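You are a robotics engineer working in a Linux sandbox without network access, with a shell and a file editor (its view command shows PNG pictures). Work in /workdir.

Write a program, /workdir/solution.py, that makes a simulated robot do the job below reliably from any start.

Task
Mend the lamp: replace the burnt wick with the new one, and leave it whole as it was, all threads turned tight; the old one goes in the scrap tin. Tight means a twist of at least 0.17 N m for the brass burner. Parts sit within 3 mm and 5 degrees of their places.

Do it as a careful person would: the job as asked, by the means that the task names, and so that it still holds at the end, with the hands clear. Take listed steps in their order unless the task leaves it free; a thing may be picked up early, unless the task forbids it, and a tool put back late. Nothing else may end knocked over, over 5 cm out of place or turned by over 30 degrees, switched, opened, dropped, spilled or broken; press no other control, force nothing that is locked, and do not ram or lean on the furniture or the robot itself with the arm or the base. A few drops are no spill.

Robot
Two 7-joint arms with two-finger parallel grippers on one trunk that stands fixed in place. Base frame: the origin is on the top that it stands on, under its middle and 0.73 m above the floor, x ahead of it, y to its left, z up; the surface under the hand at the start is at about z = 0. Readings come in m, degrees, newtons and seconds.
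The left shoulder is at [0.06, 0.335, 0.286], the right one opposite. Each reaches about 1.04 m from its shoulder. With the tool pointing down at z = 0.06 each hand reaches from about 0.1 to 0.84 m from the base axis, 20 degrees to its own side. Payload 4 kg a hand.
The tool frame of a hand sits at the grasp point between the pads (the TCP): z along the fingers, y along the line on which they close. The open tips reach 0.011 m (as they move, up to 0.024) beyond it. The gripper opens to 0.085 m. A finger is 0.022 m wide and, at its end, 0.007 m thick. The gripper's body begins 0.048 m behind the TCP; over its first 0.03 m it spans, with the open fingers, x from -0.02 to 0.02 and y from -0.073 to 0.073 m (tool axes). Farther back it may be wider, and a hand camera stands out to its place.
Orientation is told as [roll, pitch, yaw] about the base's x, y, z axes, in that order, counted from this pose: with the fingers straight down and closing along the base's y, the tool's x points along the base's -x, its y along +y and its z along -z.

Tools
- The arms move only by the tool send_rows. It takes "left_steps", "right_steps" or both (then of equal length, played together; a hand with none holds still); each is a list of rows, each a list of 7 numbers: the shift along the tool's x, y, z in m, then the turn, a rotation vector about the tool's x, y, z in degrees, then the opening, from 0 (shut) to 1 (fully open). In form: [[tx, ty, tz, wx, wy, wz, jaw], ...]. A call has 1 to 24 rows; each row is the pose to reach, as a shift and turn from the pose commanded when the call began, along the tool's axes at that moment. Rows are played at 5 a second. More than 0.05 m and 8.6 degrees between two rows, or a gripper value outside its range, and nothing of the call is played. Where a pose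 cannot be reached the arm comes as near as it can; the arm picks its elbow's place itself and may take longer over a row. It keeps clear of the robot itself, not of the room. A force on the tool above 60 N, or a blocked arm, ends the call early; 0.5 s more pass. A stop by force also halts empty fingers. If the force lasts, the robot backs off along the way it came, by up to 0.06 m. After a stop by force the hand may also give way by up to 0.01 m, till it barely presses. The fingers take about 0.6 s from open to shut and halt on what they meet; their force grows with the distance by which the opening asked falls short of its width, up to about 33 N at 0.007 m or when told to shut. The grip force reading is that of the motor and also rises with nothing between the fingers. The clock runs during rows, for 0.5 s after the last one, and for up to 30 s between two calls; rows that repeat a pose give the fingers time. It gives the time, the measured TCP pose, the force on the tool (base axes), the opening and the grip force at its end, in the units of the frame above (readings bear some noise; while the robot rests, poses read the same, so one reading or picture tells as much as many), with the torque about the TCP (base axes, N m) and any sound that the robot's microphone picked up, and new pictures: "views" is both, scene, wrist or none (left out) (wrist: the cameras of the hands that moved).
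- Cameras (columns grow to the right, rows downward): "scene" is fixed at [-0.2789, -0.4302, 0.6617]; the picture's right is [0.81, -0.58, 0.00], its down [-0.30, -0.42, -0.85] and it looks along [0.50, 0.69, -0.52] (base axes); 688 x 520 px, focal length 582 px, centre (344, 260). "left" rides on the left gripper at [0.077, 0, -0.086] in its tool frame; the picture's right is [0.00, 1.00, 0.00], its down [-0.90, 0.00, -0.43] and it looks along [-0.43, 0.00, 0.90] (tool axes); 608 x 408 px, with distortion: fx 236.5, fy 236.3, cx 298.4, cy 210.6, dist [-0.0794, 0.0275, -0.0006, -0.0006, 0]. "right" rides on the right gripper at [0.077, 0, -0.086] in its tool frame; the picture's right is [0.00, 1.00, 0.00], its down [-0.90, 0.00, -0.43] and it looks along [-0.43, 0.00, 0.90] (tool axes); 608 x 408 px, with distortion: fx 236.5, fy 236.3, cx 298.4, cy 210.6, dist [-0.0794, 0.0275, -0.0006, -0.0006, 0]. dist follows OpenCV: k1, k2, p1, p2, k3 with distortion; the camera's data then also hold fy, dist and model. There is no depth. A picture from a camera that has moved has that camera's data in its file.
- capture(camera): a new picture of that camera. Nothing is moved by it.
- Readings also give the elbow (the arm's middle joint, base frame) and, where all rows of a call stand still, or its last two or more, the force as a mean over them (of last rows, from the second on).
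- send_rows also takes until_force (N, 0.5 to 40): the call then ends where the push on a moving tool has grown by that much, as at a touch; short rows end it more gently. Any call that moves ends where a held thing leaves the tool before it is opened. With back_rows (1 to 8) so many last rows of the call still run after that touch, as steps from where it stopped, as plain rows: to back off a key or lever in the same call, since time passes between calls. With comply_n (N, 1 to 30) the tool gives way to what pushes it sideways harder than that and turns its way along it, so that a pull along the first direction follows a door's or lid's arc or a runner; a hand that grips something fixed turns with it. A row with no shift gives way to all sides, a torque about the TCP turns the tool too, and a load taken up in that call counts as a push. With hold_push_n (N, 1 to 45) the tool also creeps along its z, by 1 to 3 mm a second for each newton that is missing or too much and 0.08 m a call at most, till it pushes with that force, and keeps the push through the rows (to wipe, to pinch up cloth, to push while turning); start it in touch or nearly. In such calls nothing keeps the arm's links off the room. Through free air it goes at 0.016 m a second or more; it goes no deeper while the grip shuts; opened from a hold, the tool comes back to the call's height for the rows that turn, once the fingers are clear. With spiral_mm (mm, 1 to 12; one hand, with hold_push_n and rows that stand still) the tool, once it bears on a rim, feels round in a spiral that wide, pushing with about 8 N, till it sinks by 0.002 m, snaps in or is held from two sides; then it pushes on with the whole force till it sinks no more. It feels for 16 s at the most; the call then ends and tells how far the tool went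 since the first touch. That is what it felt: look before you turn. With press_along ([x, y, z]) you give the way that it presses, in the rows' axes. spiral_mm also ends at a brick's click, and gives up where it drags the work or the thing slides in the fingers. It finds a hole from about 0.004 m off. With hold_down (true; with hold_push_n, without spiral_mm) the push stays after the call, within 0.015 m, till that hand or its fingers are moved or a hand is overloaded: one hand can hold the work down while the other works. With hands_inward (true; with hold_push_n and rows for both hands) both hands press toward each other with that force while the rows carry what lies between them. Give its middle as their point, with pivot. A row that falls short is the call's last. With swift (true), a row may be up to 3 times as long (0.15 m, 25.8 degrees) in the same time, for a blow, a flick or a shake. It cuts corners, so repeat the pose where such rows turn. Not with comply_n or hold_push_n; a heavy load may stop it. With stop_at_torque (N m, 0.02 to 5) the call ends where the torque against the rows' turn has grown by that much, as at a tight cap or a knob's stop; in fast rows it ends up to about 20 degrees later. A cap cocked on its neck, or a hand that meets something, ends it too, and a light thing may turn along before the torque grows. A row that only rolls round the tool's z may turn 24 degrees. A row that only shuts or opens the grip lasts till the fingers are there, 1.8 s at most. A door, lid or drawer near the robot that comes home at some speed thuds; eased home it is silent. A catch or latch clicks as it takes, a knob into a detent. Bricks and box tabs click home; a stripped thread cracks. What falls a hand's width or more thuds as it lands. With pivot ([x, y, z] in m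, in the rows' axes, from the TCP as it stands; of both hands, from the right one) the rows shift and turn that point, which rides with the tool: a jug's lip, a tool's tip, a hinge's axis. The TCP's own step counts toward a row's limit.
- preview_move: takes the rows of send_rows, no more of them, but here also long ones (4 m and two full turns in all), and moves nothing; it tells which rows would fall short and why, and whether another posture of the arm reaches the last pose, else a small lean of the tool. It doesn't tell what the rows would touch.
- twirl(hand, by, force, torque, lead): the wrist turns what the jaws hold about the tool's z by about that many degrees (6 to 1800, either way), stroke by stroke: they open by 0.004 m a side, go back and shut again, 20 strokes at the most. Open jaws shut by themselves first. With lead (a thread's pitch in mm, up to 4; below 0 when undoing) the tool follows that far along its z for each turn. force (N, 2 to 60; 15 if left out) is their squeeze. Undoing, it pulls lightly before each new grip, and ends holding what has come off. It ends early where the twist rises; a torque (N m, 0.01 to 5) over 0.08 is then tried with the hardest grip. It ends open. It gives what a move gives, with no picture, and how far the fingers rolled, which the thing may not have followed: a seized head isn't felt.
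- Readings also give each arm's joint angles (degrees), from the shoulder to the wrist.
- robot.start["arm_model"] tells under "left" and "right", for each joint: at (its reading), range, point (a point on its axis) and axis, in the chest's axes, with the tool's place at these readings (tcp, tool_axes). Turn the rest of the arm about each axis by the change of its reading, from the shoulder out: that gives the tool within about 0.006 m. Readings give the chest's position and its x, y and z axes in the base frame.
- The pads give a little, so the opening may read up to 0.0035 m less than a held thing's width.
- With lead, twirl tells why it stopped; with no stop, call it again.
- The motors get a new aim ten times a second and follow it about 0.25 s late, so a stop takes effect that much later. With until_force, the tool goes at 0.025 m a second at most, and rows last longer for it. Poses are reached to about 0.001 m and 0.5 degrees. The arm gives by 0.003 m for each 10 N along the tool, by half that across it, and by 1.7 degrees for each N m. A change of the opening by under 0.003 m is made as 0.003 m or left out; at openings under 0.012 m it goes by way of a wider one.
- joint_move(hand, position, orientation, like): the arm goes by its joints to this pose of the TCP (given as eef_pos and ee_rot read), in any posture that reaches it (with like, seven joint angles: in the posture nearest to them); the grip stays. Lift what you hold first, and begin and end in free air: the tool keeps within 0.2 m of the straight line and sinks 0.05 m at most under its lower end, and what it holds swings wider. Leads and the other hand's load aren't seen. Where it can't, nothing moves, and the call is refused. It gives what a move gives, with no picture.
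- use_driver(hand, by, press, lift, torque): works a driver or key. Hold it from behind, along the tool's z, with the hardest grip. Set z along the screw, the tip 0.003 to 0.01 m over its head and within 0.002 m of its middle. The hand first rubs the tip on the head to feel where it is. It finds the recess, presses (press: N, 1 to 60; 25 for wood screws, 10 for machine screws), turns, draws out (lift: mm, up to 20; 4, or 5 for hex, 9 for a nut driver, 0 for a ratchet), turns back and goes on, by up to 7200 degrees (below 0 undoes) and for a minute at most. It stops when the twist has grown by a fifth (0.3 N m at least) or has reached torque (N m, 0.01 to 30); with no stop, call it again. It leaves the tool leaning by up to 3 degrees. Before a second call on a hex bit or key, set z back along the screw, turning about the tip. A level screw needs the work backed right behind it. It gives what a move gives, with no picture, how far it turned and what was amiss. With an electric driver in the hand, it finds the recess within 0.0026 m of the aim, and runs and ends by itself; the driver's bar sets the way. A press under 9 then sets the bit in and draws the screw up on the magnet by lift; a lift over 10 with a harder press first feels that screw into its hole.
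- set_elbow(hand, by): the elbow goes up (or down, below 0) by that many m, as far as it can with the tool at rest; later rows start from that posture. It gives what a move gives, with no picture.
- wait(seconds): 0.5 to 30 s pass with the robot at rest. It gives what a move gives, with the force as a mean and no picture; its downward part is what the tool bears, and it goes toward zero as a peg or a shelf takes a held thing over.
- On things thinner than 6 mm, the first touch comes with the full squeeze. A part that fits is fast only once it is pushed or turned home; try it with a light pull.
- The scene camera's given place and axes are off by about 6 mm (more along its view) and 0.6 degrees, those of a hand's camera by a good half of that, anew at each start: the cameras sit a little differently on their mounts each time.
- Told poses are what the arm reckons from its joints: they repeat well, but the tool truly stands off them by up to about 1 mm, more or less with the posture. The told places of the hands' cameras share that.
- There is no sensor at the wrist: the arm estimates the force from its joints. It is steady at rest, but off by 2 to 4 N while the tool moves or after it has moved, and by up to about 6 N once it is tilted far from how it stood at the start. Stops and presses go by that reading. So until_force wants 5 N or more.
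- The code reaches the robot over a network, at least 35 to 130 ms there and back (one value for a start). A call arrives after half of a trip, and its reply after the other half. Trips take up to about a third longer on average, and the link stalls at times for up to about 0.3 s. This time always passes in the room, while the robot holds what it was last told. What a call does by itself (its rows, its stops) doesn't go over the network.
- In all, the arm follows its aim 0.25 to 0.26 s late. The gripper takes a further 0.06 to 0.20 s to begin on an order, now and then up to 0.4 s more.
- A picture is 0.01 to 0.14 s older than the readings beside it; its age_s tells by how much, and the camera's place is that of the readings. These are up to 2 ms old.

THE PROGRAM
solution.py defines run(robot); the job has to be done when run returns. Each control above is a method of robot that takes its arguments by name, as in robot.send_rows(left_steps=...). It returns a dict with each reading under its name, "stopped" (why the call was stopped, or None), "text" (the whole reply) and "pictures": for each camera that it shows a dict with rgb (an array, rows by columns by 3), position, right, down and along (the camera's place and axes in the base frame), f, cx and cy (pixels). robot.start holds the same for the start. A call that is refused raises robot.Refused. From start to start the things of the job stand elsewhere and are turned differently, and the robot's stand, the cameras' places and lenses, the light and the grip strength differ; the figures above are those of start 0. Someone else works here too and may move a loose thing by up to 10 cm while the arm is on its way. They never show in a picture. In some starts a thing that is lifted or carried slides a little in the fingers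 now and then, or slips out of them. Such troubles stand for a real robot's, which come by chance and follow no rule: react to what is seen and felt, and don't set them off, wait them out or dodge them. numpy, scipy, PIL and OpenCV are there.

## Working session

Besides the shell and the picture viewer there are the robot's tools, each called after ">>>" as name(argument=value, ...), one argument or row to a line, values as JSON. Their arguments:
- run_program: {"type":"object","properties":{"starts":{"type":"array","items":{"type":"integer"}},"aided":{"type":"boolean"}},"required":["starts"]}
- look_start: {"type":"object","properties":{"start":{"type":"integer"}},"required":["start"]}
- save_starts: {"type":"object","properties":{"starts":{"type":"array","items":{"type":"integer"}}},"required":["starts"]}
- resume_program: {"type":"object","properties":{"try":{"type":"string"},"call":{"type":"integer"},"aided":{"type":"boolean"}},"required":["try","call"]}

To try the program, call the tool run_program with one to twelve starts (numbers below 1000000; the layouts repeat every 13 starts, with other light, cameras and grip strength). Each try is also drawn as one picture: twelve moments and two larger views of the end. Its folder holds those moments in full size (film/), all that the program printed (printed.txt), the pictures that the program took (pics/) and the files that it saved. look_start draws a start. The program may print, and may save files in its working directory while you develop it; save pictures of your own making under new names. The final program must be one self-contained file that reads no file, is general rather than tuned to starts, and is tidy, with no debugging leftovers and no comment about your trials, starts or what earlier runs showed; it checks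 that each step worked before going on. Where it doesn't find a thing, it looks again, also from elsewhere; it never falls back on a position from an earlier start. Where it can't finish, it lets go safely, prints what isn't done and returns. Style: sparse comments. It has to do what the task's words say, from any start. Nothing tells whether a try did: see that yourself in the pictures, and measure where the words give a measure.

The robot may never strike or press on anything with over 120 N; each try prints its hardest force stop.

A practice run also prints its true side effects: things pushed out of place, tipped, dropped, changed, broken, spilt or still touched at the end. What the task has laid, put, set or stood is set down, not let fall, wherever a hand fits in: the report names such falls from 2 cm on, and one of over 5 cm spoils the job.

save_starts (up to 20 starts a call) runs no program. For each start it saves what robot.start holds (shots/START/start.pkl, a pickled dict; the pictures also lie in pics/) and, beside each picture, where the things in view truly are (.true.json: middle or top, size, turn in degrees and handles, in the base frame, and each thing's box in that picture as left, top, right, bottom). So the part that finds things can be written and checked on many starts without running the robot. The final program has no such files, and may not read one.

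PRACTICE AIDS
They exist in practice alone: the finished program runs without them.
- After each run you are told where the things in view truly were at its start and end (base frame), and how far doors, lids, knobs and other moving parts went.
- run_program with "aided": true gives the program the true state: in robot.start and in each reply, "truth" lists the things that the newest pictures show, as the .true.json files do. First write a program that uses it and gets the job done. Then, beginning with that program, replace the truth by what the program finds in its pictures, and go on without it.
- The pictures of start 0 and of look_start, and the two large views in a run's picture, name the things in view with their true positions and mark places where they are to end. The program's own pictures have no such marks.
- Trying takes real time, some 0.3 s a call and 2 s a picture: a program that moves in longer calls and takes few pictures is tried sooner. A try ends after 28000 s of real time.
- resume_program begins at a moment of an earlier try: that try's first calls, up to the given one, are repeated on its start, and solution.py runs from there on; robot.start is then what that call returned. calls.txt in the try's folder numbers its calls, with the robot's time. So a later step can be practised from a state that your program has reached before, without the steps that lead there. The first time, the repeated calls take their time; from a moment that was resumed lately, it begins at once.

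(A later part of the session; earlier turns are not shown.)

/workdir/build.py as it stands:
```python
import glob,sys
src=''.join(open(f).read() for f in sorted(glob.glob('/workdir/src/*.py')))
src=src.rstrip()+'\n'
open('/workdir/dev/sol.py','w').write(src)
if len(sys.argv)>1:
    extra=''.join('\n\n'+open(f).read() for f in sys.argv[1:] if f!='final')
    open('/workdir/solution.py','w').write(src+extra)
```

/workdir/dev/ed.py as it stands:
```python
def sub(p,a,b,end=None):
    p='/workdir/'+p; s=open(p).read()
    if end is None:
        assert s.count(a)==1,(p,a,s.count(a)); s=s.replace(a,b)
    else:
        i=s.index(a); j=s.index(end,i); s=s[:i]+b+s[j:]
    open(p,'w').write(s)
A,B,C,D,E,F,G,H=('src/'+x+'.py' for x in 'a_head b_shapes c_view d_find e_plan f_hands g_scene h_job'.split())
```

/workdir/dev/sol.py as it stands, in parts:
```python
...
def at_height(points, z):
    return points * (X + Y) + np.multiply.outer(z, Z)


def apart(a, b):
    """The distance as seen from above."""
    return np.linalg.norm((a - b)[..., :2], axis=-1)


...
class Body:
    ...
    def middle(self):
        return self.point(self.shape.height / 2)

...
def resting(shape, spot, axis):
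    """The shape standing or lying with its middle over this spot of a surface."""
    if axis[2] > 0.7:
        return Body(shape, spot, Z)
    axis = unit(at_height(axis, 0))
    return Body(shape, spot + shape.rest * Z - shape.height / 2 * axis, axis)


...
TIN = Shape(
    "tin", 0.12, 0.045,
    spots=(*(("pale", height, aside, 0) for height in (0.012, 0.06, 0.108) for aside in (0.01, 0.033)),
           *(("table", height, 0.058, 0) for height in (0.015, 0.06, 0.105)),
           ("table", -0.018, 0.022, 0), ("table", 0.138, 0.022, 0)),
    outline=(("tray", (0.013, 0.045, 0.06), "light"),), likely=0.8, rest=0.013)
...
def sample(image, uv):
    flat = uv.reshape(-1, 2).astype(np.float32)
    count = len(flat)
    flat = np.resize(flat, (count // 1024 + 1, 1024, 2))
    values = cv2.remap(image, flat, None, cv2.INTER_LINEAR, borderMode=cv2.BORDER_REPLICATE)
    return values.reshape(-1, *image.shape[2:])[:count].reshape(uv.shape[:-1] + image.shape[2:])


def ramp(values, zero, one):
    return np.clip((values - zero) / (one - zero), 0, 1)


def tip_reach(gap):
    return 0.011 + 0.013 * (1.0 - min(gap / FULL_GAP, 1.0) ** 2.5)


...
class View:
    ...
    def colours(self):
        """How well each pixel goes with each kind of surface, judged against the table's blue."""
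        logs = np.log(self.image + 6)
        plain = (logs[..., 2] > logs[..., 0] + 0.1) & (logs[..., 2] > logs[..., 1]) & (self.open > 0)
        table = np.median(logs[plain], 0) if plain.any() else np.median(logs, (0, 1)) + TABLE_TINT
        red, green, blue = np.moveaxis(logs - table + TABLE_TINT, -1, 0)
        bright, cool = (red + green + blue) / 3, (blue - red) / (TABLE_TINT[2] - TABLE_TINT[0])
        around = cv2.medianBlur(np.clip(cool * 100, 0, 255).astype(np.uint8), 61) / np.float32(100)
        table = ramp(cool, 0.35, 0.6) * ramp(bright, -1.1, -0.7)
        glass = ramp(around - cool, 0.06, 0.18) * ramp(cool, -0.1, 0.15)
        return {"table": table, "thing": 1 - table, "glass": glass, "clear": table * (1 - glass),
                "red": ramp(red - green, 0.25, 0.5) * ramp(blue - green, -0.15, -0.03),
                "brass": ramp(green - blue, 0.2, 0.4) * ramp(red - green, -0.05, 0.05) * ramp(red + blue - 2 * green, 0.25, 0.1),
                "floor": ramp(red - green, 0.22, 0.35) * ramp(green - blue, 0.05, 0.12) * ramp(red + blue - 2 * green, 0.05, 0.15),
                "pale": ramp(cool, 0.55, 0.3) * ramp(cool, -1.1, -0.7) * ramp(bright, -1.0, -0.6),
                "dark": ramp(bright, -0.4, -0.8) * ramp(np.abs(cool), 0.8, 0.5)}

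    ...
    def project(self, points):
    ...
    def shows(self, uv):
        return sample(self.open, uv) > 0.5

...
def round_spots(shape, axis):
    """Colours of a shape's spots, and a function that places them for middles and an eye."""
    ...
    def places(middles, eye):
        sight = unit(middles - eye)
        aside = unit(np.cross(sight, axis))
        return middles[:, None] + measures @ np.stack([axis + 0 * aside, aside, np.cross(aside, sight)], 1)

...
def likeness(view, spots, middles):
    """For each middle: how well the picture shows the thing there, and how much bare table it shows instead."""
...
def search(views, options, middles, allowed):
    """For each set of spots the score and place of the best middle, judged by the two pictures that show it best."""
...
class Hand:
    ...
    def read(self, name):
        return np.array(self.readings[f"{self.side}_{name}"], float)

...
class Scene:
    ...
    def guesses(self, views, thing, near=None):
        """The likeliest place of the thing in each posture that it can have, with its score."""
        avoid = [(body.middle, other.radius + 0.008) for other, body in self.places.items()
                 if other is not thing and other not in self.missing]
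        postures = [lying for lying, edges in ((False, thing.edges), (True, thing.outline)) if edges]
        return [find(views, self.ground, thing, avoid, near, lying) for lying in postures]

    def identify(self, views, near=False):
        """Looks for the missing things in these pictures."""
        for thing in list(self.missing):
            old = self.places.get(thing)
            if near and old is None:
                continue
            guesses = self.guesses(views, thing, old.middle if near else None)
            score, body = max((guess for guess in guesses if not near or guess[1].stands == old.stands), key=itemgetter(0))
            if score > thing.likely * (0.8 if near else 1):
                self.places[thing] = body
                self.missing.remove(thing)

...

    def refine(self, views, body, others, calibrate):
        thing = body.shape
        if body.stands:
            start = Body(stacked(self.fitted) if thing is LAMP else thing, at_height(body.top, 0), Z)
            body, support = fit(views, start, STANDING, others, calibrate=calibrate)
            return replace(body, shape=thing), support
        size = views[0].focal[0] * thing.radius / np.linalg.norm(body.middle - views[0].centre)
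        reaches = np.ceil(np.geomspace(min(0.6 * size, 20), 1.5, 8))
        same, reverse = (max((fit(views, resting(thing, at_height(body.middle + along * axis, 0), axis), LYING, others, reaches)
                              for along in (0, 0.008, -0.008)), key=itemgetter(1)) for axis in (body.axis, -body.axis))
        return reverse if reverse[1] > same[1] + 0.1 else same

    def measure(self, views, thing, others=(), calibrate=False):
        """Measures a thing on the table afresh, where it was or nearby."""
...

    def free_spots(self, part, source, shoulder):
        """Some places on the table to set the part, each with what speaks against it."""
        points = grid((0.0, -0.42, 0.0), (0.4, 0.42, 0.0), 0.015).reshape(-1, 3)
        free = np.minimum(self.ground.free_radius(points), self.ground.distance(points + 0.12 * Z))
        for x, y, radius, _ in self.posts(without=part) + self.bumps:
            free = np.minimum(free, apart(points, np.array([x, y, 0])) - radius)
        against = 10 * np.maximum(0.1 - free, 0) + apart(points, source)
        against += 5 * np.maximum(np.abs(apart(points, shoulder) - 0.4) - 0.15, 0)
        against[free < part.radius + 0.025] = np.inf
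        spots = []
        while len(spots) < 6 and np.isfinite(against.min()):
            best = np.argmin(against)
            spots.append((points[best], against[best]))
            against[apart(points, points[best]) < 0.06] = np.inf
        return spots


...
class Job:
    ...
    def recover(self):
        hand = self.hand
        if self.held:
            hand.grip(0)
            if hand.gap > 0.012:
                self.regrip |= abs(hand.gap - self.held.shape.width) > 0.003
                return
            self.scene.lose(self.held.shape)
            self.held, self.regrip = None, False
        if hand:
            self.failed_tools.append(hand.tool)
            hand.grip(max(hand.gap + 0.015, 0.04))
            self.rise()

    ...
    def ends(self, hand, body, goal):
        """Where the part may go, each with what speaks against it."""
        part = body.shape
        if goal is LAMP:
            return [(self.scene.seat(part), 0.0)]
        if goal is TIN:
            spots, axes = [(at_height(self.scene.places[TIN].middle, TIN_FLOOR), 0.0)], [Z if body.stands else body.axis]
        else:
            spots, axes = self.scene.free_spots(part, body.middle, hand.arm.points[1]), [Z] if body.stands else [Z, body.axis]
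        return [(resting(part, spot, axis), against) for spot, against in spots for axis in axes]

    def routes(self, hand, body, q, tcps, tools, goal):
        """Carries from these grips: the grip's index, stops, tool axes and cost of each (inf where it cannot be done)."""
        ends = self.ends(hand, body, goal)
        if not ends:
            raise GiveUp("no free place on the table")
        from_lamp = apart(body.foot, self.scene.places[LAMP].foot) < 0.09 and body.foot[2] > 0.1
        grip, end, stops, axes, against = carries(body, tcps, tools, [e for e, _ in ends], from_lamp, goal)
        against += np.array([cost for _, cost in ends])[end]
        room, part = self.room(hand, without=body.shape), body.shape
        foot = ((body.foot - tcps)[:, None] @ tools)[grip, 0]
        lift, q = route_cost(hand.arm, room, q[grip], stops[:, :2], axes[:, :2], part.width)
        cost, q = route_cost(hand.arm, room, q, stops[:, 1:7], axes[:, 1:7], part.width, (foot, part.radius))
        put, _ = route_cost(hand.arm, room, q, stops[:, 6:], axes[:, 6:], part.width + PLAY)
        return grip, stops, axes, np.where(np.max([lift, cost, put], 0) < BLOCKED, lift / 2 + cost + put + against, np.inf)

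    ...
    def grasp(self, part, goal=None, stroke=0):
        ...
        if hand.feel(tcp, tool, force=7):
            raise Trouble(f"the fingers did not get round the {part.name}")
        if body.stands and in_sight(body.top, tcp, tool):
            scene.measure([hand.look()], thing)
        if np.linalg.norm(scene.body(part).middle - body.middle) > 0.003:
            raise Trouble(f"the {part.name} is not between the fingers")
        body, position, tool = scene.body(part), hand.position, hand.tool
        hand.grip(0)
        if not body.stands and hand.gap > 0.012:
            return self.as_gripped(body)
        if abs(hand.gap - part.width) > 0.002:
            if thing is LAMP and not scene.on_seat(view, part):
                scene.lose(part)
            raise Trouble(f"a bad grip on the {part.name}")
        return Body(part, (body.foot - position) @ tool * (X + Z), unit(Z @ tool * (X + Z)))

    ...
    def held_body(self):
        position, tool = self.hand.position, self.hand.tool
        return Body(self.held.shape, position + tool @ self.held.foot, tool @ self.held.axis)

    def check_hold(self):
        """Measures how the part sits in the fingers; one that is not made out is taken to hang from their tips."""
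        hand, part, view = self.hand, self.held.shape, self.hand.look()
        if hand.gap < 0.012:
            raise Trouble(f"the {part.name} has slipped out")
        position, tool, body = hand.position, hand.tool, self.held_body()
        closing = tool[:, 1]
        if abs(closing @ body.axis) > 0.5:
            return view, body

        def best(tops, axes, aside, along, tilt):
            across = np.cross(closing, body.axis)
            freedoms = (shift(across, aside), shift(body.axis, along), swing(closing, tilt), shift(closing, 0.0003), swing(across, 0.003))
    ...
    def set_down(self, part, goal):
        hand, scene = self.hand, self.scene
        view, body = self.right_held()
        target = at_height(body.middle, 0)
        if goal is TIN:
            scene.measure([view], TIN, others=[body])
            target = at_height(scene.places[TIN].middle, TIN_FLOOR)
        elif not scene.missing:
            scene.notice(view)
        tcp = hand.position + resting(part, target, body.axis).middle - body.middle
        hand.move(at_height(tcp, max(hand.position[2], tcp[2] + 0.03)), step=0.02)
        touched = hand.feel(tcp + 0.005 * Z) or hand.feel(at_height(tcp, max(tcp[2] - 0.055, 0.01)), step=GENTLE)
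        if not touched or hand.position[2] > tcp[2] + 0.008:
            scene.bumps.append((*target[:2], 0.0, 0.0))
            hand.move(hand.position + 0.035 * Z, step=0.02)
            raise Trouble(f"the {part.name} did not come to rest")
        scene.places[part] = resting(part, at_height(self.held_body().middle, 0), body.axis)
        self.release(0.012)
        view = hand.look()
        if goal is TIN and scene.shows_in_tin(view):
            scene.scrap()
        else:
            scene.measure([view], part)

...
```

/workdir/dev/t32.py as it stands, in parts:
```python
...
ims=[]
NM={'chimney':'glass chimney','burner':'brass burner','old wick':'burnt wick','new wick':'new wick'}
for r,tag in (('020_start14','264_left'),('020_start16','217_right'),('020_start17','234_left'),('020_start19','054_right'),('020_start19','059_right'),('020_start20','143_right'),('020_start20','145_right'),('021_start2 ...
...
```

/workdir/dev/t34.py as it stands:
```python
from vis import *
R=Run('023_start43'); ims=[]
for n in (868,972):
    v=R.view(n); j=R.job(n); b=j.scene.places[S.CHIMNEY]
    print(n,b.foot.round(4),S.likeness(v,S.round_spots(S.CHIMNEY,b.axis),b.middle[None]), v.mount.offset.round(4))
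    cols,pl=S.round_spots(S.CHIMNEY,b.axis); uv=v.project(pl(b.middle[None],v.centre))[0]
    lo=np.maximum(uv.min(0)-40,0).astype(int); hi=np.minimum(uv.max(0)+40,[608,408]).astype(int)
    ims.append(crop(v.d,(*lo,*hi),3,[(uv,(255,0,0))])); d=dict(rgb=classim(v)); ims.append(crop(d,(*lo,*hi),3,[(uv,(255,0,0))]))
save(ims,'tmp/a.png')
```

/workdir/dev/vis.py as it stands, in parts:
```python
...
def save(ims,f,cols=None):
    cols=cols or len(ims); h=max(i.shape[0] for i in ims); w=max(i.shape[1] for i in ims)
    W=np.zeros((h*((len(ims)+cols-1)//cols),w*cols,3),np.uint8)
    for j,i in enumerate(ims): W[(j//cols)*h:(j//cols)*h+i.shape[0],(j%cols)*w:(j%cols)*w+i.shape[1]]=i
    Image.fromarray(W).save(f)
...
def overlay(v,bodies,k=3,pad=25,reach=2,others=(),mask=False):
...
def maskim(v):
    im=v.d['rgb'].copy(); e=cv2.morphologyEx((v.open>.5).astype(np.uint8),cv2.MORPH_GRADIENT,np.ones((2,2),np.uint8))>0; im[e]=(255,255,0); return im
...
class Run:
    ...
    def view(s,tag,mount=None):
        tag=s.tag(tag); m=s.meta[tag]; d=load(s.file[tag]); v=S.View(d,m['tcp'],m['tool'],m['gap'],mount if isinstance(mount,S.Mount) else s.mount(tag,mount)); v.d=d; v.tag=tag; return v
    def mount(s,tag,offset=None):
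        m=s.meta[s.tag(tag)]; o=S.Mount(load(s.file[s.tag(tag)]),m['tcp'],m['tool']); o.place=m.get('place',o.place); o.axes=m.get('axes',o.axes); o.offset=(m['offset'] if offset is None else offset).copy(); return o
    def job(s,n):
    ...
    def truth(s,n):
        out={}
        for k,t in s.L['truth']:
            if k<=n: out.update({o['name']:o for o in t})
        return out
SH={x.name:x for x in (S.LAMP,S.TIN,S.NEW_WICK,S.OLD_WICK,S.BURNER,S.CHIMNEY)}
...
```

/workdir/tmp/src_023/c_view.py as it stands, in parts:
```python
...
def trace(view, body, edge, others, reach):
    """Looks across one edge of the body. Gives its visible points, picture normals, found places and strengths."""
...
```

View /workdir/tmp/a.png

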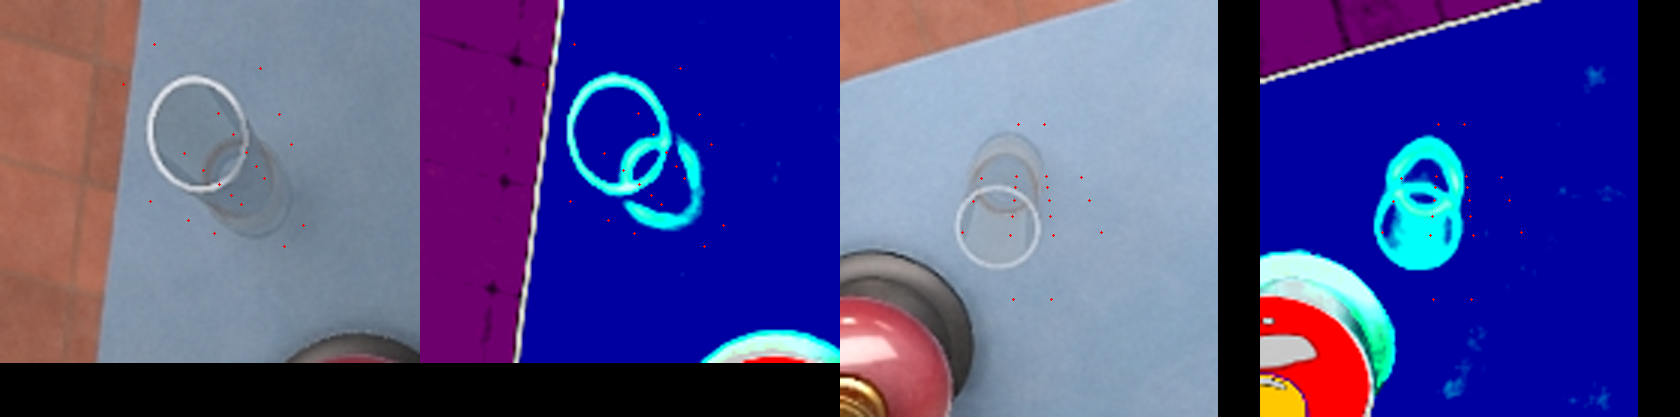

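```bash
cd /workdir && cat > dev/e1.py <<'E'
from ed import *
sub(C,'''        around = cv2.medianBlur(np.clip(cool * 100, 0, 255).astype(np.uint8), 61) / np.float32(100)
        table = ramp(cool, 0.35, 0.6) * ramp(bright, -1.1, -0.7)
''','''        table = ramp(cool, 0.35, 0.6) * ramp(bright, -1.1, -0.7)
        around = local_median(cool * 100, table > 0.5, 61) / 100
''')
sub(C,'''def tip_reach(gap):''','''def local_median(values, counted, size):
    """The pixels that do not count are made lowest and highest by turns."""
    chequer = 255 * (np.indices(values.shape).sum(0) % 2)
    return cv2.medianBlur(np.where(counted, np.clip(values, 0, 255), chequer).astype(np.uint8), size).astype(np.float32)


def tip_reach(gap):''')
sub(G,'''    def identify(self, views, near=False):''','''    def identify(self, views):
        """Looks for the missing things in these pictures."""
        for thing in list(self.missing):
            score, body = max(self.guesses(views, thing), key=itemgetter(0))
            if score > thing.likely:
                self.places[thing] = body
                self.missing.remove(thing)

    def notice(self, view):
        """Follows up things whose places show bare table."""
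        for thing, body in list(self.places.items()):
            if likeness(view, round_spots(thing, body.axis), body.middle[None])[1][0] > 0.6:
                self.measure([view], thing)

''','    def refine(')
sub(H,"            if hand.gap > 0.012:\n                self.regrip","            if hand.gap > self.held.shape.width / 2:\n                self.regrip")
sub(H,"        if hand.gap < 0.012:\n","        if hand.gap < part.width / 2:\n")
sub(H,"if not body.stands and hand.gap > 0.012:","if not body.stands and hand.gap > part.width / 2:")
sub(H,'''        room, part = self.room(hand, without=body.shape), body.shape
''','''        if goal is TIN:  # fingers that hold the wick by its ends would wedge across the tin
            endwise = np.abs(tools[grip, :, 1] @ body.axis) > 0.8
            against[endwise & (np.abs(axes[:, -2, :, 1] @ self.scene.places[TIN].axis) < 0.75)] = np.inf
        room, part = self.room(hand, without=body.shape), body.shape
''')
sub(G,'''    def free_spots(self, part, source, shoulder):
        """Some places on the table to set the part, each with what speaks against it."""
''','''    def free_spots(self, body, shoulder):
        """Some places on the table to set the part, each with what speaks against it. Standing one up takes more room."""
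        part = body.shape
''')
sub(G,"        against = 10 * np.maximum(0.1 - free, 0) + apart(points, source)\n","        against = 10 * np.maximum((0.1 if body.stands else 0.17) - free, 0) + apart(points, body.middle)\n")
sub(H,"self.scene.free_spots(part, body.middle, hand.arm.points[1])","self.scene.free_spots(body, hand.arm.points[1])")
sub(H,'''        scene.places[part] = resting(part, at_height(self.held_body().middle, 0), body.axis)
''','''        if not body.stands:
            scene.bumps.append((*target[:2], 0.0, 0.0))
        scene.places[part] = resting(part, at_height(self.held_body().middle, 0), body.axis)
''')
E
python3 dev/e1.py && python3 build.py && python3 dev/t34.py; cat dev/mc.py; cat dev/reg.py; grep -l "not where it was" runs/0{19,20,21,22,23}*/trace.txt | wc -l
```

```text
868 [ 2.397e-01 -7.540e-02  1.000e-04] (array([0.06792175], dtype=float32), array([0.7282869], dtype=float32)) [ 0.0006 -0.0026  0.0027  0.0026  0.0005  0.    ]
972 [ 0.232  -0.0878  0.    ] (array([0.09789733], dtype=float32), array([0.6533567], dtype=float32)) [ 0.0008 -0.0021  0.0027  0.0055 -0.0007 -0.0006]
"Monte Carlo: how often can a dropped part be taken?  python3 dev/mc.py N"
from vis import *
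import sys,time
rng=np.random.default_rng(1); N=int(sys.argv[1]); res={}
RUNS=['020_start13','020_start14','020_start15','020_start16','020_start17','020_start18','021_start21','020_start20','020_start23','021_start22','021_start24']
for r in RUNS:
    R=Run(r); st=[s for s in R.L['states'] if not s['fitted'] and not s['missing']][0]; j=R.job(st['n']); sc=j.scene; base=dict(sc.places)
    for it in range(N):
        part=[S.OLD_WICK,S.NEW_WICK,S.BURNER,S.CHIMNEY][it%4]; lying=it%8<6 if part is not S.BURNER else it%8<4
        sc.places={k:v for k,v in base.items() if k is not part}; posts=sc.posts()+[(0,0,.052,1),(.06,.33,.05,1),(.06,-.33,.05,1)]
        def free(b):
            P=np.array([b.point(h) for h in np.linspace(0,part.height,6)]); rad=part.radius*(.85 if lying else 1)
            tin=sc.places[S.TIN]; d=np.abs((P-tin.middle)@np.array([tin.axis,np.cross(S.Z,tin.axis)]).T)-(.06,.045)
            ok=np.linalg.norm(np.maximum(d,0),axis=1).min()>rad
            for x,y,rr,top in posts:
                if S.apart(np.array([x,y,0]),tin.middle)>.05: ok&=S.apart(P,np.array([x,y,0])).min()>rr+rad
            return ok and sc.ground.distance(P+.03*S.Z).min()>rad and sc.ground.over_table(b.middle)
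        while True:
            a=rng.uniform(0,6.28); c=S.at_height(base[S.LAMP].foot,0)+np.append(rng.normal(0,.12,2),0)+[.03,-.05,0]; ax=np.array([np.cos(a),np.sin(a),0]) if lying else S.Z
            b=S.resting(part,c,ax)
            if free(b) and c[0]>0: break
        if lying:
            for _ in range(int(rng.exponential(50))):
                b2=S.replace(b,foot=b.foot+.002*np.cross(S.Z,ax))
                if not free(b2) or b2.middle[0]<0: break
                b=b2
        sc.places[part]=b; t=time.time()
        def can():
            return bool(j.ways_to_hold(part,b,None,(0,14,-14,27,-27,40,-40),False))
        ok=can(); ok2=ok
        if not ok:
            sc.places={k:v for k,v in sc.places.items() if k in (S.LAMP,S.TIN,part)}; ok2=can()
            if len(sys.argv)>2 and not ok2: print(r,part.name,lying,b.middle.round(3),'lamp',S.apart(b.middle,base[S.LAMP].foot).round(3),'tin',S.apart(b.middle,base[S.TIN].middle).round(3),'ground',sc.ground.distance(b.middle+.05*S.Z).round(3))
        res.setdefault((part.name,lying),[]).append((ok,ok2))
for k,v in sorted(res.items()): print(k,len(v),np.mean(v,0).round(2))
from vis import *
import sys,re,time
# the first survey of each run, and the tin at the look pose, against the truth
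TN={S.LAMP:'oil lamp base',S.TIN:'paraffin scrap',S.NEW_WICK:'new wick'}
for r in sys.argv[1:]:
    R=Run(r); L=open(R.dir+'/trace.txt').read(); end=L.index('    find'); ns=[int(x) for x in re.findall(r'\[(\d+)\] capture',L[:end])][2:]
    views=[R.view(n) for n in ns]; sc=S.Scene(); T={}
    for k,t in R.L['truth'][::-1]: T.update({o['name']:o for o in t})
    scores={}; f0=S.find
    def f(*a):
        s,b=f0(*a); scores[a[2]]=max(s,scores.get(a[2],0)); return s,b
    S.find=f; t=time.time(); sc.take_in(views); S.find=f0; out=f'{r[4:]:8} {time.time()-t:.0f}s'
    for th,nm in TN.items():
        c=np.array(T[nm].get('centre',T[nm].get('top'))); b=sc.places.get(th)
        out+=f" | {th.name} {scores[th]:.2f} "+(f"{S.apart(b.middle,c)*1000:.0f}mm{'' if b.stands or th is S.TIN else ' LYING'}" if b else 'MISSING')
    m=re.search(r"> set_down old.*\n.*\[(\d+)\] capture",L)
    if m:
        n=int(m.group(1)); v=R.view(n); c=R.truth(n)['paraffin scrap']; b,s=S.fit([v],sc.places[S.TIN],S.LYING,reaches=(20,14,10,7,4,3,2,2))
        s2,b2=S.find([v],sc.ground,S.TIN,[],b.middle,True)
        out+=f" | fit {s:.2f} {S.apart(b.middle,np.array(c['top']))*1000:.1f}mm {(np.degrees(np.arctan2(b.axis[1],b.axis[0]))-c['yaw']+90)%180-90:.0f}deg near {s2:.2f} {S.apart(b2.middle,b.middle)*1000:.0f}mm"
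    print(out,flush=True)
7
```

```bash
cd /workdir && cat > dev/t35.py <<'E'
from vis import *
R=Run('023_start43')
for n in (868,972):
    v=R.view(n); b=S.Body(S.CHIMNEY,np.array([.2397,-.0754,0]),S.Z)
    cols,pl=S.round_spots(S.CHIMNEY,b.axis); uv=v.project(pl(b.middle[None],v.centre))[0]
    logs=np.log(v.image+6); plain=(logs[...,2]>logs[...,0]+.1)&(logs[...,2]>logs[...,1])&(v.open>0); t=np.median(logs[plain],0)
    r,g,bl=np.moveaxis(logs-t+S.TABLE_TINT,-1,0); cool=(bl-r)/.34; ar=S.local_median(cool*100,v.colours['table']>.5,61)/100
    print(n,uv[0].round(),'table',t.round(2),'\n cool',S.sample(cool,uv).round(2),'\n around',S.sample(ar,uv).round(2),'\n glass',S.sample(v.colours['glass'],uv).round(2), v.shows(uv))
E
python3 dev/t35.py
```

```text
868 [268.  59.] table [4.7  4.85 4.99] 
 cool [ 0.85  0.94  0.97  0.97  0.69  0.45  0.79  0.57  0.89  0.86  0.86  0.85
  0.88  0.87  0.95  0.88  0.95  0.91  0.86 -1.69] 
 around [0.87 0.87 0.86 0.86 0.86 0.86 0.86 0.85 0.86 0.84 0.88 0.87 0.87 0.86
 0.87 0.86 0.89 0.89 0.86 0.84] 
 glass [0.   0.   0.   0.   0.55 1.   0.18 1.   0.   0.   0.   0.   0.   0.
 0.   0.   0.   0.   0.   0.  ] [ True  True  True  True  True  True  True  True  True  True  True  True
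  True  True  True  True  True  True  True  True]
972 [286. 144.] table [5.02 5.16 5.29] 
 cool [0.84 0.8  0.87 0.91 0.62 0.6  0.49 0.46 0.79 0.74 0.92 0.93 0.96 0.95
 0.98 0.89 0.96 0.97 1.02 1.02] 
 around [0.94 0.94 0.94 0.94 0.94 0.94 0.94 0.94 0.93 0.94 0.94 0.94 0.94 0.94
 0.94 0.95 0.94 0.94 0.96 0.97] 
 glass [0.31 0.66 0.1  0.   1.   1.   1.   1.   0.72 1.   0.   0.   0.   0.
 0.   0.05 0.   0.   0.   0.  ] [ True  True  True  True  True  True  True  True  True  True  True  True
  True  True  True  True  True  True  True  True]
```

```bash
cd /workdir && cp tmp/src_023/c_view.py src/c_view.py && python3 build.py && cat > dev/t36.py <<'E'
"notice() and measure() on the logged moves of things, against the truth"
from vis import *
import re,glob
TN={S.LAMP:'oil lamp base',S.TIN:'paraffin scrap',S.NEW_WICK:'new wick',S.OLD_WICK:'burnt wick',S.BURNER:'brass burner',S.CHIMNEY:'glass chimney'}
for f in sorted(glob.glob('/workdir/runs/0[12]?_*/trace.txt')):
    L=open(f).read().split('\n'); R=None
    for i,l in enumerate(L):
        if 'Trouble not where it was' in l:
            R=R or Run(f.split('/')[-2])
            if 'states' not in R.L: break
            n=int([re.search(r'\[(\d+)\]',x).group(1) for x in L[:i] if 'capture' in x][-1])
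            try: j=R.job(n); v=R.view(n)
            except Exception as e: print(f,'skip',repr(e)[:50]); break
            sc=j.scene; T=R.truth(n); out=[]
            held=[re.search(r'> pick (\w+( wick)?)',x).group(1) for x in L[:i] if x.startswith('> pick')][-1]
            if [x for x in L[:i] if x.startswith('> p')][-1].startswith('> place'): sc.places.pop(SH[held],None)
            for _ in range(3):
                try: sc.notice(v); break
                except S.Trouble as t:
                    out.append(str(t))
                    if sc.missing: break
            err={th.name:round(float(S.apart(b.middle,np.array(T[TN[th]].get('centre',T[TN[th]].get('top'))))*1000)) for th,b in sc.places.items() if TN[th] in T}
            print(f.split('/')[-2],n,l[27:],'=>',out,err)
E
python3 dev/t36.py
```

```text
020_start17 251 : chimney => ['the chimney is not to be seen'] {'lamp': 1, 'tin': 10, 'chimney': 1}
021_start19 132 : chimney => [] {'lamp': 1, 'tin': 11, 'new wick': 4, 'chimney': 1}
021_start24 197 : chimney => [] {'lamp': 1, 'tin': 0, 'new wick': 2, 'chimney': 1, 'burner': 0}
021_start31 259 : burner => ['the burner has moved'] {'lamp': 1, 'tin': 1, 'chimney': 3, 'burner': 1}
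023_start42 366 : tin => ['the tin is not to be seen'] {'lamp': 0, 'tin': 14, 'new wick': 2, 'chimney': 0, 'burner': 0}
023_start43 868 : chimney => [] {'lamp': 1, 'tin': 1, 'chimney': 1}
023_start43 967 : chimney => [] {'lamp': 0, 'tin': 1, 'chimney': 0}
023_start43 972 : chimney => [] {'lamp': 0, 'tin': 1, 'chimney': 0}
023_start50 260 : tin, chimney => ['the tin is not to be seen'] {'lamp': 1, 'tin': 598, 'new wick': 3, 'chimney': 1, 'burner': 1}
```

```bash
cd /workdir && cat > dev/t37.py <<'E'
from vis import *
R=Run('020_start17'); v=R.view(251); j=R.job(251); b=j.scene.places[S.CHIMNEY]
print(S.likeness(v,S.round_spots(S.CHIMNEY,b.axis),b.middle[None]), R.truth(251)['glass chimney'], j.scene.refine([v],b,(),False)[1], v.mount.offset.round(4))
save([overlay(v,[b],3,60,mask=True),maskim(v)],'tmp/a.png')
E
python3 dev/t37.py
```

```text
(array([3.9713515e-05], dtype=float32), array([0.6923579], dtype=float32)) {'name': 'glass chimney', 'centre': [0.21, -0.135, 0.075], 'size': [0.043, 0.043, 0.15], 'yaw': 136.0, 'tilt': 0, 'foot_top_z': [0.0, 0.15]} 0.3333333333333333 [ 0.0012 -0.0029 -0.0061  0.0015  0.0029  0.0011]
```

View /workdir/tmp/a.png

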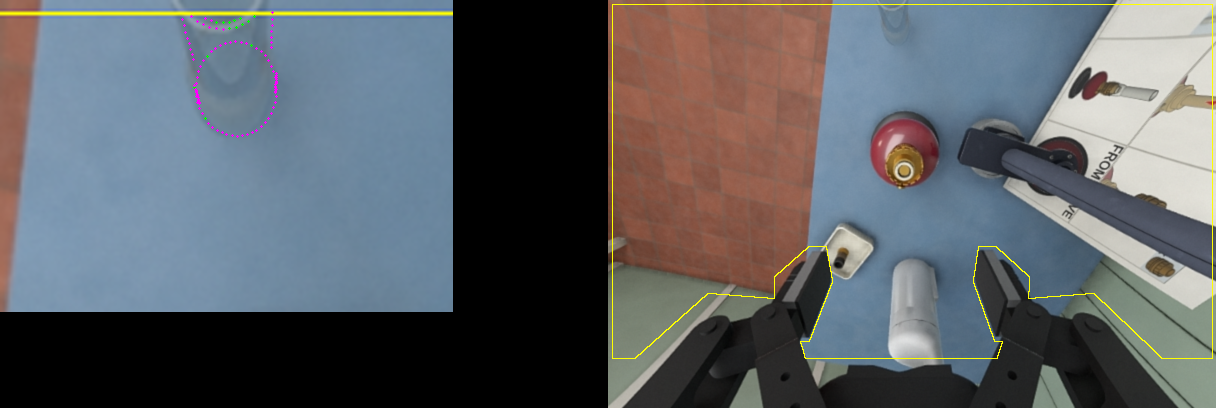

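```bash
cd /workdir && cat > dev/e2.py <<'E'
from ed import *
sub(G,'''            if likeness(view, round_spots(thing, body.axis), body.middle[None])[1][0] > 0.6:
''','''            _, (bare,) = likeness(view, round_spots(thing, body.axis), body.middle[None])
            if bare > 0.6 and view.shows(view.project(body.top)):
''')
E
python3 dev/e2.py && python3 build.py dev/trace.py && python3 dev/t36.py | cut -c1-100 && cp -r src tmp/src_024
```

```text
020_start17 251 : chimney => [] {'lamp': 1, 'tin': 10, 'chimney': 1}
021_start19 132 : chimney => [] {'lamp': 1, 'tin': 11, 'new wick': 4, 'chimney': 1}
021_start24 197 : chimney => [] {'lamp': 1, 'tin': 0, 'new wick': 2, 'chimney': 1, 'burner': 0}
021_start31 259 : burner => ['the burner has moved'] {'lamp': 1, 'tin': 1, 'chimney': 3, 'burner': 1
023_start42 366 : tin => ['the tin is not to be seen'] {'lamp': 0, 'tin': 14, 'new wick': 2, 'chimne
023_start43 868 : chimney => [] {'lamp': 1, 'tin': 1, 'chimney': 1}
023_start43 967 : chimney => [] {'lamp': 0, 'tin': 1, 'chimney': 0}
023_start43 972 : chimney => [] {'lamp': 0, 'tin': 1, 'chimney': 0}
023_start50 260 : tin, chimney => ['the tin is not to be seen'] {'lamp': 1, 'tin': 598, 'new wick': 
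```

>>> run_program(
  starts=[53,54,55,56,57,58,59,60,61,62,63,64],
)

```text
start 53: the program ran to its end; ended at 681 s after 425 calls; force stops 0; side effects: none; picture: runs/024_start53/film.png
truly, at the start (base frame, m): oil lamp base middle [0.245, 0.257, 0.081], turned -136.0 degrees; new wick middle [0.128, 0.081, 0.023], turned 145.0 degrees; glass chimney middle [0.245, 0.257, 0.203], turned -136.0 degrees; brass burner middle [0.245, 0.257, 0.135], turned -136.0 degrees; burnt wick middle [0.245, 0.257, 0.143], turned -136.0 degrees; paraffin scrap top [0.054, 0.191, 0.004], turned -69.0 degrees; lamp leaflet middle [0.342, 0.64, 0.133], turned -109.0 degrees
truly, at the end (base frame, m): oil lamp base middle [0.245, 0.257, 0.081], turned -143.0 degrees; new wick middle [0.245, 0.257, 0.143], turned 137.0 degrees; glass chimney middle [0.245, 0.256, 0.203], turned -50.0 degrees; brass burner middle [0.245, 0.257, 0.135], turned -112.0 degrees; burnt wick middle [0.054, 0.191, 0.027], turned -97.0 degrees; paraffin scrap top [0.054, 0.191, 0.004], turned -69.0 degrees
Trying again: the chimney has slid in the fingers
Trying again: the chimney is not to be seen
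The lamp is mended.
clock 681 calls 425 cpu 65

start 54: the program ran to its end; ended at 602 s after 345 calls; force stops 0; side effects: none; picture: runs/024_start54/film.png
truly, at the start (base frame, m): oil lamp base middle [0.13, 0.139, 0.081], turned -127.0 degrees; new wick middle [0.169, -0.094, 0.023], turned -83.0 degrees; glass chimney middle [0.13, 0.139, 0.203], turned -127.0 degrees; brass burner middle [0.13, 0.139, 0.135], turned -127.0 degrees; burnt wick middle [0.13, 0.139, 0.143], turned -127.0 degrees; paraffin scrap top [0.135, -0.2, 0.004], turned -96.0 degrees; lamp leaflet middle [0.449, 0.289, 0.133], turned -105.0 degrees
truly, at the end (base frame, m): oil lamp base middle [0.13, 0.139, 0.081], turned -127.0 degrees; new wick middle [0.13, 0.139, 0.143], turned 142.0 degrees; glass chimney middle [0.13, 0.139, 0.203], turned -87.0 degrees; brass burner middle [0.13, 0.139, 0.135], turned -48.0 degrees; burnt wick middle [0.135, -0.2, 0.027], turned 8.0 degrees; paraffin scrap top [0.135, -0.2, 0.004], turned -96.0 degrees
The lamp is mended.
clock 602 calls 345 cpu 53

start 55: the program ran to its end; ended at 572 s after 323 calls; force stops 0; side effects: none; picture: runs/024_start55/film.png
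truly, at the start (base frame, m): oil lamp base middle [0.172, 0.213, 0.081], turned -99.0 degrees; new wick middle [0.137, 0.011, 0.023], turned -180.0 degrees; glass chimney middle [0.172, 0.213, 0.203], turned -99.0 degrees; brass burner middle [0.172, 0.213, 0.135], turned -99.0 degrees; burnt wick middle [0.172, 0.213, 0.143], turned -99.0 degrees; paraffin scrap top [0.135, -0.2, 0.004], turned -96.0 degrees; lamp leaflet middle [0.439, 0.427, 0.133], turned -95.0 degrees
truly, at the end (base frame, m): oil lamp base middle [0.171, 0.214, 0.081], turned -107.0 degrees; new wick middle [0.171, 0.213, 0.143], turned -89.0 degrees; glass chimney middle [0.171, 0.213, 0.203], turned -94.0 degrees; brass burner middle [0.171, 0.214, 0.135], turned 55.0 degrees; burnt wick middle [0.136, -0.201, 0.027], turned 40.0 degrees; paraffin scrap top [0.135, -0.2, 0.004], turned -96.0 degrees
The lamp is mended.
clock 572 calls 323 cpu 48

start 56: the program ran to its end; ended at 545 s after 319 calls; force stops 0; side effects: none; picture: runs/024_start56/film.png
truly, at the start (base frame, m): oil lamp base middle [0.151, 0.041, 0.081], turned 136.0 degrees; new wick middle [0.039, 0.216, 0.023], turned -168.0 degrees; glass chimney middle [0.151, 0.041, 0.203], turned 136.0 degrees; brass burner middle [0.151, 0.041, 0.135], turned 136.0 degrees; burnt wick middle [0.151, 0.041, 0.143], turned 136.0 degrees; paraffin scrap top [0.226, 0.296, 0.004], turned -112.0 degrees
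truly, at the end (base frame, m): oil lamp base middle [0.151, 0.043, 0.081], turned 125.0 degrees; new wick middle [0.152, 0.043, 0.143], turned -180.0 degrees; glass chimney middle [0.152, 0.043, 0.203], turned 176.0 degrees; brass burner middle [0.151, 0.043, 0.135], turned 20.0 degrees; burnt wick middle [0.226, 0.297, 0.027], turned 136.0 degrees; paraffin scrap top [0.226, 0.296, 0.004], turned -112.0 degrees
The lamp is mended.
clock 545 calls 319 cpu 51

start 57: the program ran to its end; ended at 768 s after 410 calls; force stops 0; side effects: none; picture: runs/024_start57/film.png
truly, at the start (base frame, m): oil lamp base middle [0.176, 0.165, 0.081], turned -95.0 degrees; new wick middle [0.161, 0.056, 0.023], turned -25.0 degrees; glass chimney middle [0.176, 0.165, 0.203], turned -95.0 degrees; brass burner middle [0.176, 0.165, 0.135], turned -95.0 degrees; burnt wick middle [0.176, 0.165, 0.143], turned -95.0 degrees; lamp leaflet middle [0.41, 0.438, 0.133], turned -77.0 degrees
truly, at the end (base frame, m): oil lamp base middle [0.176, 0.165, 0.081], turned -95.0 degrees; new wick middle [0.176, 0.164, 0.143], turned -160.0 degrees; glass chimney middle [0.176, 0.164, 0.203], turned -61.0 degrees; brass burner middle [0.176, 0.165, 0.135], turned -51.0 degrees; burnt wick middle [0.134, -0.1, 0.027], turned -95.0 degrees; paraffin scrap top [0.135, -0.1, 0.004], turned -96.0 degrees
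Trying again: the burner is not to be seen
Trying again: stopped in row 6 (right hand): the held thing left the tool; the commanded pose is now the measured one
The lamp is mended.
clock 768 calls 410 cpu 62

start 58: the program ran to its end; ended at 642 s after 344 calls; force stops 0; side effects: none; picture: runs/024_start58/film.png
truly, at the start (base frame, m): oil lamp base middle [0.019, -0.15, 0.081], turned 45.0 degrees; new wick middle [0.147, -0.03, 0.023], turned -10.0 degrees; glass chimney middle [0.019, -0.15, 0.203], turned 45.0 degrees; brass burner middle [0.019, -0.15, 0.135], turned 45.0 degrees; burnt wick middle [0.019, -0.15, 0.143], turned 45.0 degrees; paraffin scrap top [0.015, 0.15, 0.004], turned 84.0 degrees
truly, at the end (base frame, m): oil lamp base middle [0.019, -0.149, 0.081], turned 32.0 degrees; new wick middle [0.02, -0.15, 0.143], turned -157.0 degrees; glass chimney middle [0.019, -0.149, 0.203], turned 45.0 degrees; brass burner middle [0.019, -0.149, 0.135], turned -21.0 degrees; burnt wick middle [0.016, 0.15, 0.027], turned 5.0 degrees; paraffin scrap top [0.015, 0.15, 0.004], turned 84.0 degrees
The lamp is mended.
clock 642 calls 344 cpu 58

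start 59: the program ran to its end; ended at 602 s after 338 calls; force stops 0; side effects: none; picture: runs/024_start59/film.png
truly, at the start (base frame, m): oil lamp base middle [0.208, 0.181, 0.081], turned -126.0 degrees; new wick middle [0.016, 0.131, 0.023], turned -67.0 degrees; glass chimney middle [0.208, 0.181, 0.203], turned -126.0 degrees; brass burner middle [0.208, 0.181, 0.135], turned -126.0 degrees; burnt wick middle [0.208, 0.181, 0.143], turned -126.0 degrees; paraffin scrap top [0.135, -0.1, 0.004], turned -96.0 degrees; lamp leaflet middle [0.304, 0.513, 0.133], turned -76.0 degrees; scrap tin middle [0.135, -0.1, 0.013], turned -96.0 degrees
truly, at the end (base frame, m): oil lamp base middle [0.209, 0.181, 0.081], turned -136.0 degrees; new wick middle [0.209, 0.181, 0.143], turned -77.0 degrees; glass chimney middle [0.209, 0.181, 0.203], turned -126.0 degrees; brass burner middle [0.209, 0.181, 0.135], turned 109.0 degrees; burnt wick middle [0.135, -0.1, 0.027], turned 9.0 degrees; paraffin scrap top [0.135, -0.1, 0.004], turned -96.0 degrees
The lamp is mended.
clock 602 calls 338 cpu 52

start 60: the program ran to its end; ended at 609 s after 339 calls; force stops 0; side effects: none; picture: runs/024_start60/film.png
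truly, at the start (base frame, m): oil lamp base middle [0.142, 0.189, 0.081], turned -93.0 degrees; new wick middle [0.084, 0.009, 0.023], turned 12.0 degrees; glass chimney middle [0.142, 0.189, 0.203], turned -93.0 degrees; brass burner middle [0.142, 0.189, 0.135], turned -93.0 degrees; burnt wick middle [0.142, 0.189, 0.143], turned -93.0 degrees; paraffin scrap top [0.135, -0.1, 0.004], turned -96.0 degrees; lamp leaflet middle [0.453, 0.419, 0.133], turned -105.0 degrees; scrap tin middle [0.135, -0.1, 0.013], turned -96.0 degrees
truly, at the end (base frame, m): oil lamp base middle [0.142, 0.189, 0.081], turned -93.0 degrees; new wick middle [0.142, 0.189, 0.143], turned -29.0 degrees; glass chimney middle [0.143, 0.189, 0.203], turned -93.0 degrees; brass burner middle [0.142, 0.189, 0.135], turned 159.0 degrees; burnt wick middle [0.135, -0.101, 0.027], turned -8.0 degrees; paraffin scrap top [0.135, -0.1, 0.004], turned -96.0 degrees
The lamp is mended.
clock 609 calls 339 cpu 52

start 61: the program ran to its end; ended at 557 s after 340 calls; force stops 0; side effects: none; picture: runs/024_start61/film.png
truly, at the start (base frame, m): oil lamp base middle [0.153, 0.079, 0.081], turned -129.0 degrees; new wick middle [0.048, -0.164, 0.023], turned -17.0 degrees; glass chimney middle [0.153, 0.079, 0.203], turned -129.0 degrees; brass burner middle [0.153, 0.079, 0.135], turned -129.0 degrees; burnt wick middle [0.153, 0.079, 0.143], turned -129.0 degrees; paraffin scrap top [0.178, -0.177, 0.004], turned -7.0 degrees; lamp leaflet middle [0.458, 0.258, 0.133], turned -84.0 degrees
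truly, at the end (base frame, m): oil lamp base middle [0.153, 0.08, 0.081], turned -135.0 degrees; new wick middle [0.153, 0.079, 0.143], turned -61.0 degrees; glass chimney middle [0.153, 0.081, 0.203], turned -83.0 degrees; brass burner middle [0.153, 0.08, 0.135], turned 32.0 degrees; burnt wick middle [0.177, -0.177, 0.027], turned -129.0 degrees; paraffin scrap top [0.178, -0.177, 0.004], turned -7.0 degrees
The lamp is mended.
clock 556 calls 340 cpu 47

start 62: the program ran to its end; ended at 580 s after 344 calls; force stops 0; side effects: none; picture: runs/024_start62/film.png
truly, at the start (base frame, m): oil lamp base middle [0.328, -0.057, 0.081], turned -85.0 degrees; new wick middle [0.158, -0.121, 0.023], turned -114.0 degrees; glass chimney middle [0.328, -0.057, 0.203], turned -85.0 degrees; brass burner middle [0.328, -0.057, 0.135], turned -85.0 degrees; burnt wick middle [0.328, -0.057, 0.143], turned -85.0 degrees; paraffin scrap top [0.02, -0.17, 0.004], turned 73.0 degrees
truly, at the end (base frame, m): oil lamp base middle [0.328, -0.057, 0.081], turned -85.0 degrees; new wick middle [0.328, -0.057, 0.143], turned -74.0 degrees; glass chimney middle [0.329, -0.057, 0.203], turned -85.0 degrees; brass burner middle [0.328, -0.057, 0.135], turned 36.0 degrees; burnt wick middle [0.02, -0.17, 0.027], turned -170.0 degrees; paraffin scrap top [0.02, -0.17, 0.004], turned 73.0 degrees
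The lamp is mended.
clock 580 calls 344 cpu 51

start 63: the program ran to its end; ended at 566 s after 323 calls; force stops 0; side effects: none; picture: runs/024_start63/film.png
truly, at the start (base frame, m): oil lamp base middle [0.135, 0.187, 0.081], turned -68.0 degrees; new wick middle [0.208, -0.036, 0.023], turned -48.0 degrees; glass chimney middle [0.135, 0.187, 0.203], turned -68.0 degrees; brass burner middle [0.135, 0.187, 0.135], turned -68.0 degrees; burnt wick middle [0.135, 0.187, 0.143], turned -68.0 degrees; paraffin scrap top [0.135, -0.2, 0.004], turned -96.0 degrees; lamp leaflet middle [0.379, 0.278, 0.133], turned -76.0 degrees
truly, at the end (base frame, m): oil lamp base middle [0.134, 0.187, 0.081], turned -72.0 degrees; new wick middle [0.134, 0.187, 0.143], turned -13.0 degrees; glass chimney middle [0.135, 0.187, 0.203], turned -68.0 degrees; brass burner middle [0.134, 0.187, 0.135], turned 87.0 degrees; burnt wick middle [0.135, -0.201, 0.027], turned 67.0 degrees; paraffin scrap top [0.135, -0.2, 0.004], turned -96.0 degrees
The lamp is mended.
clock 566 calls 323 cpu 53

start 64: the program ran to its end; ended at 718 s after 417 calls; force stops 0; side effects: none; picture: runs/024_start64/film.png
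truly, at the start (base frame, m): oil lamp base middle [0.141, 0.033, 0.081], turned -70.0 degrees; new wick middle [0.241, -0.162, 0.023], turned 161.0 degrees; glass chimney middle [0.141, 0.033, 0.203], turned -70.0 degrees; brass burner middle [0.141, 0.033, 0.135], turned -70.0 degrees; burnt wick middle [0.141, 0.033, 0.143], turned -70.0 degrees; paraffin scrap top [0.067, -0.148, 0.004], turned -2.0 degrees; lamp leaflet middle [0.462, 0.258, 0.133], turned -107.0 degrees
truly, at the end (base frame, m): oil lamp base middle [0.142, 0.033, 0.081], turned -70.0 degrees; new wick middle [0.143, 0.033, 0.143], turned 18.0 degrees; glass chimney middle [0.143, 0.033, 0.203], turned 15.0 degrees; brass burner middle [0.142, 0.033, 0.135], turned -97.0 degrees; burnt wick middle [0.067, -0.148, 0.027], turned -70.0 degrees; paraffin scrap top [0.067, -0.148, 0.004], turned -2.0 degrees
Trying again: stopped in row 7 (right hand): the held thing left the tool; the commanded pose is now the measured one
Trying again: the burner does not come off
The lamp is mended.
clock 718 calls 417 cpu 61
```

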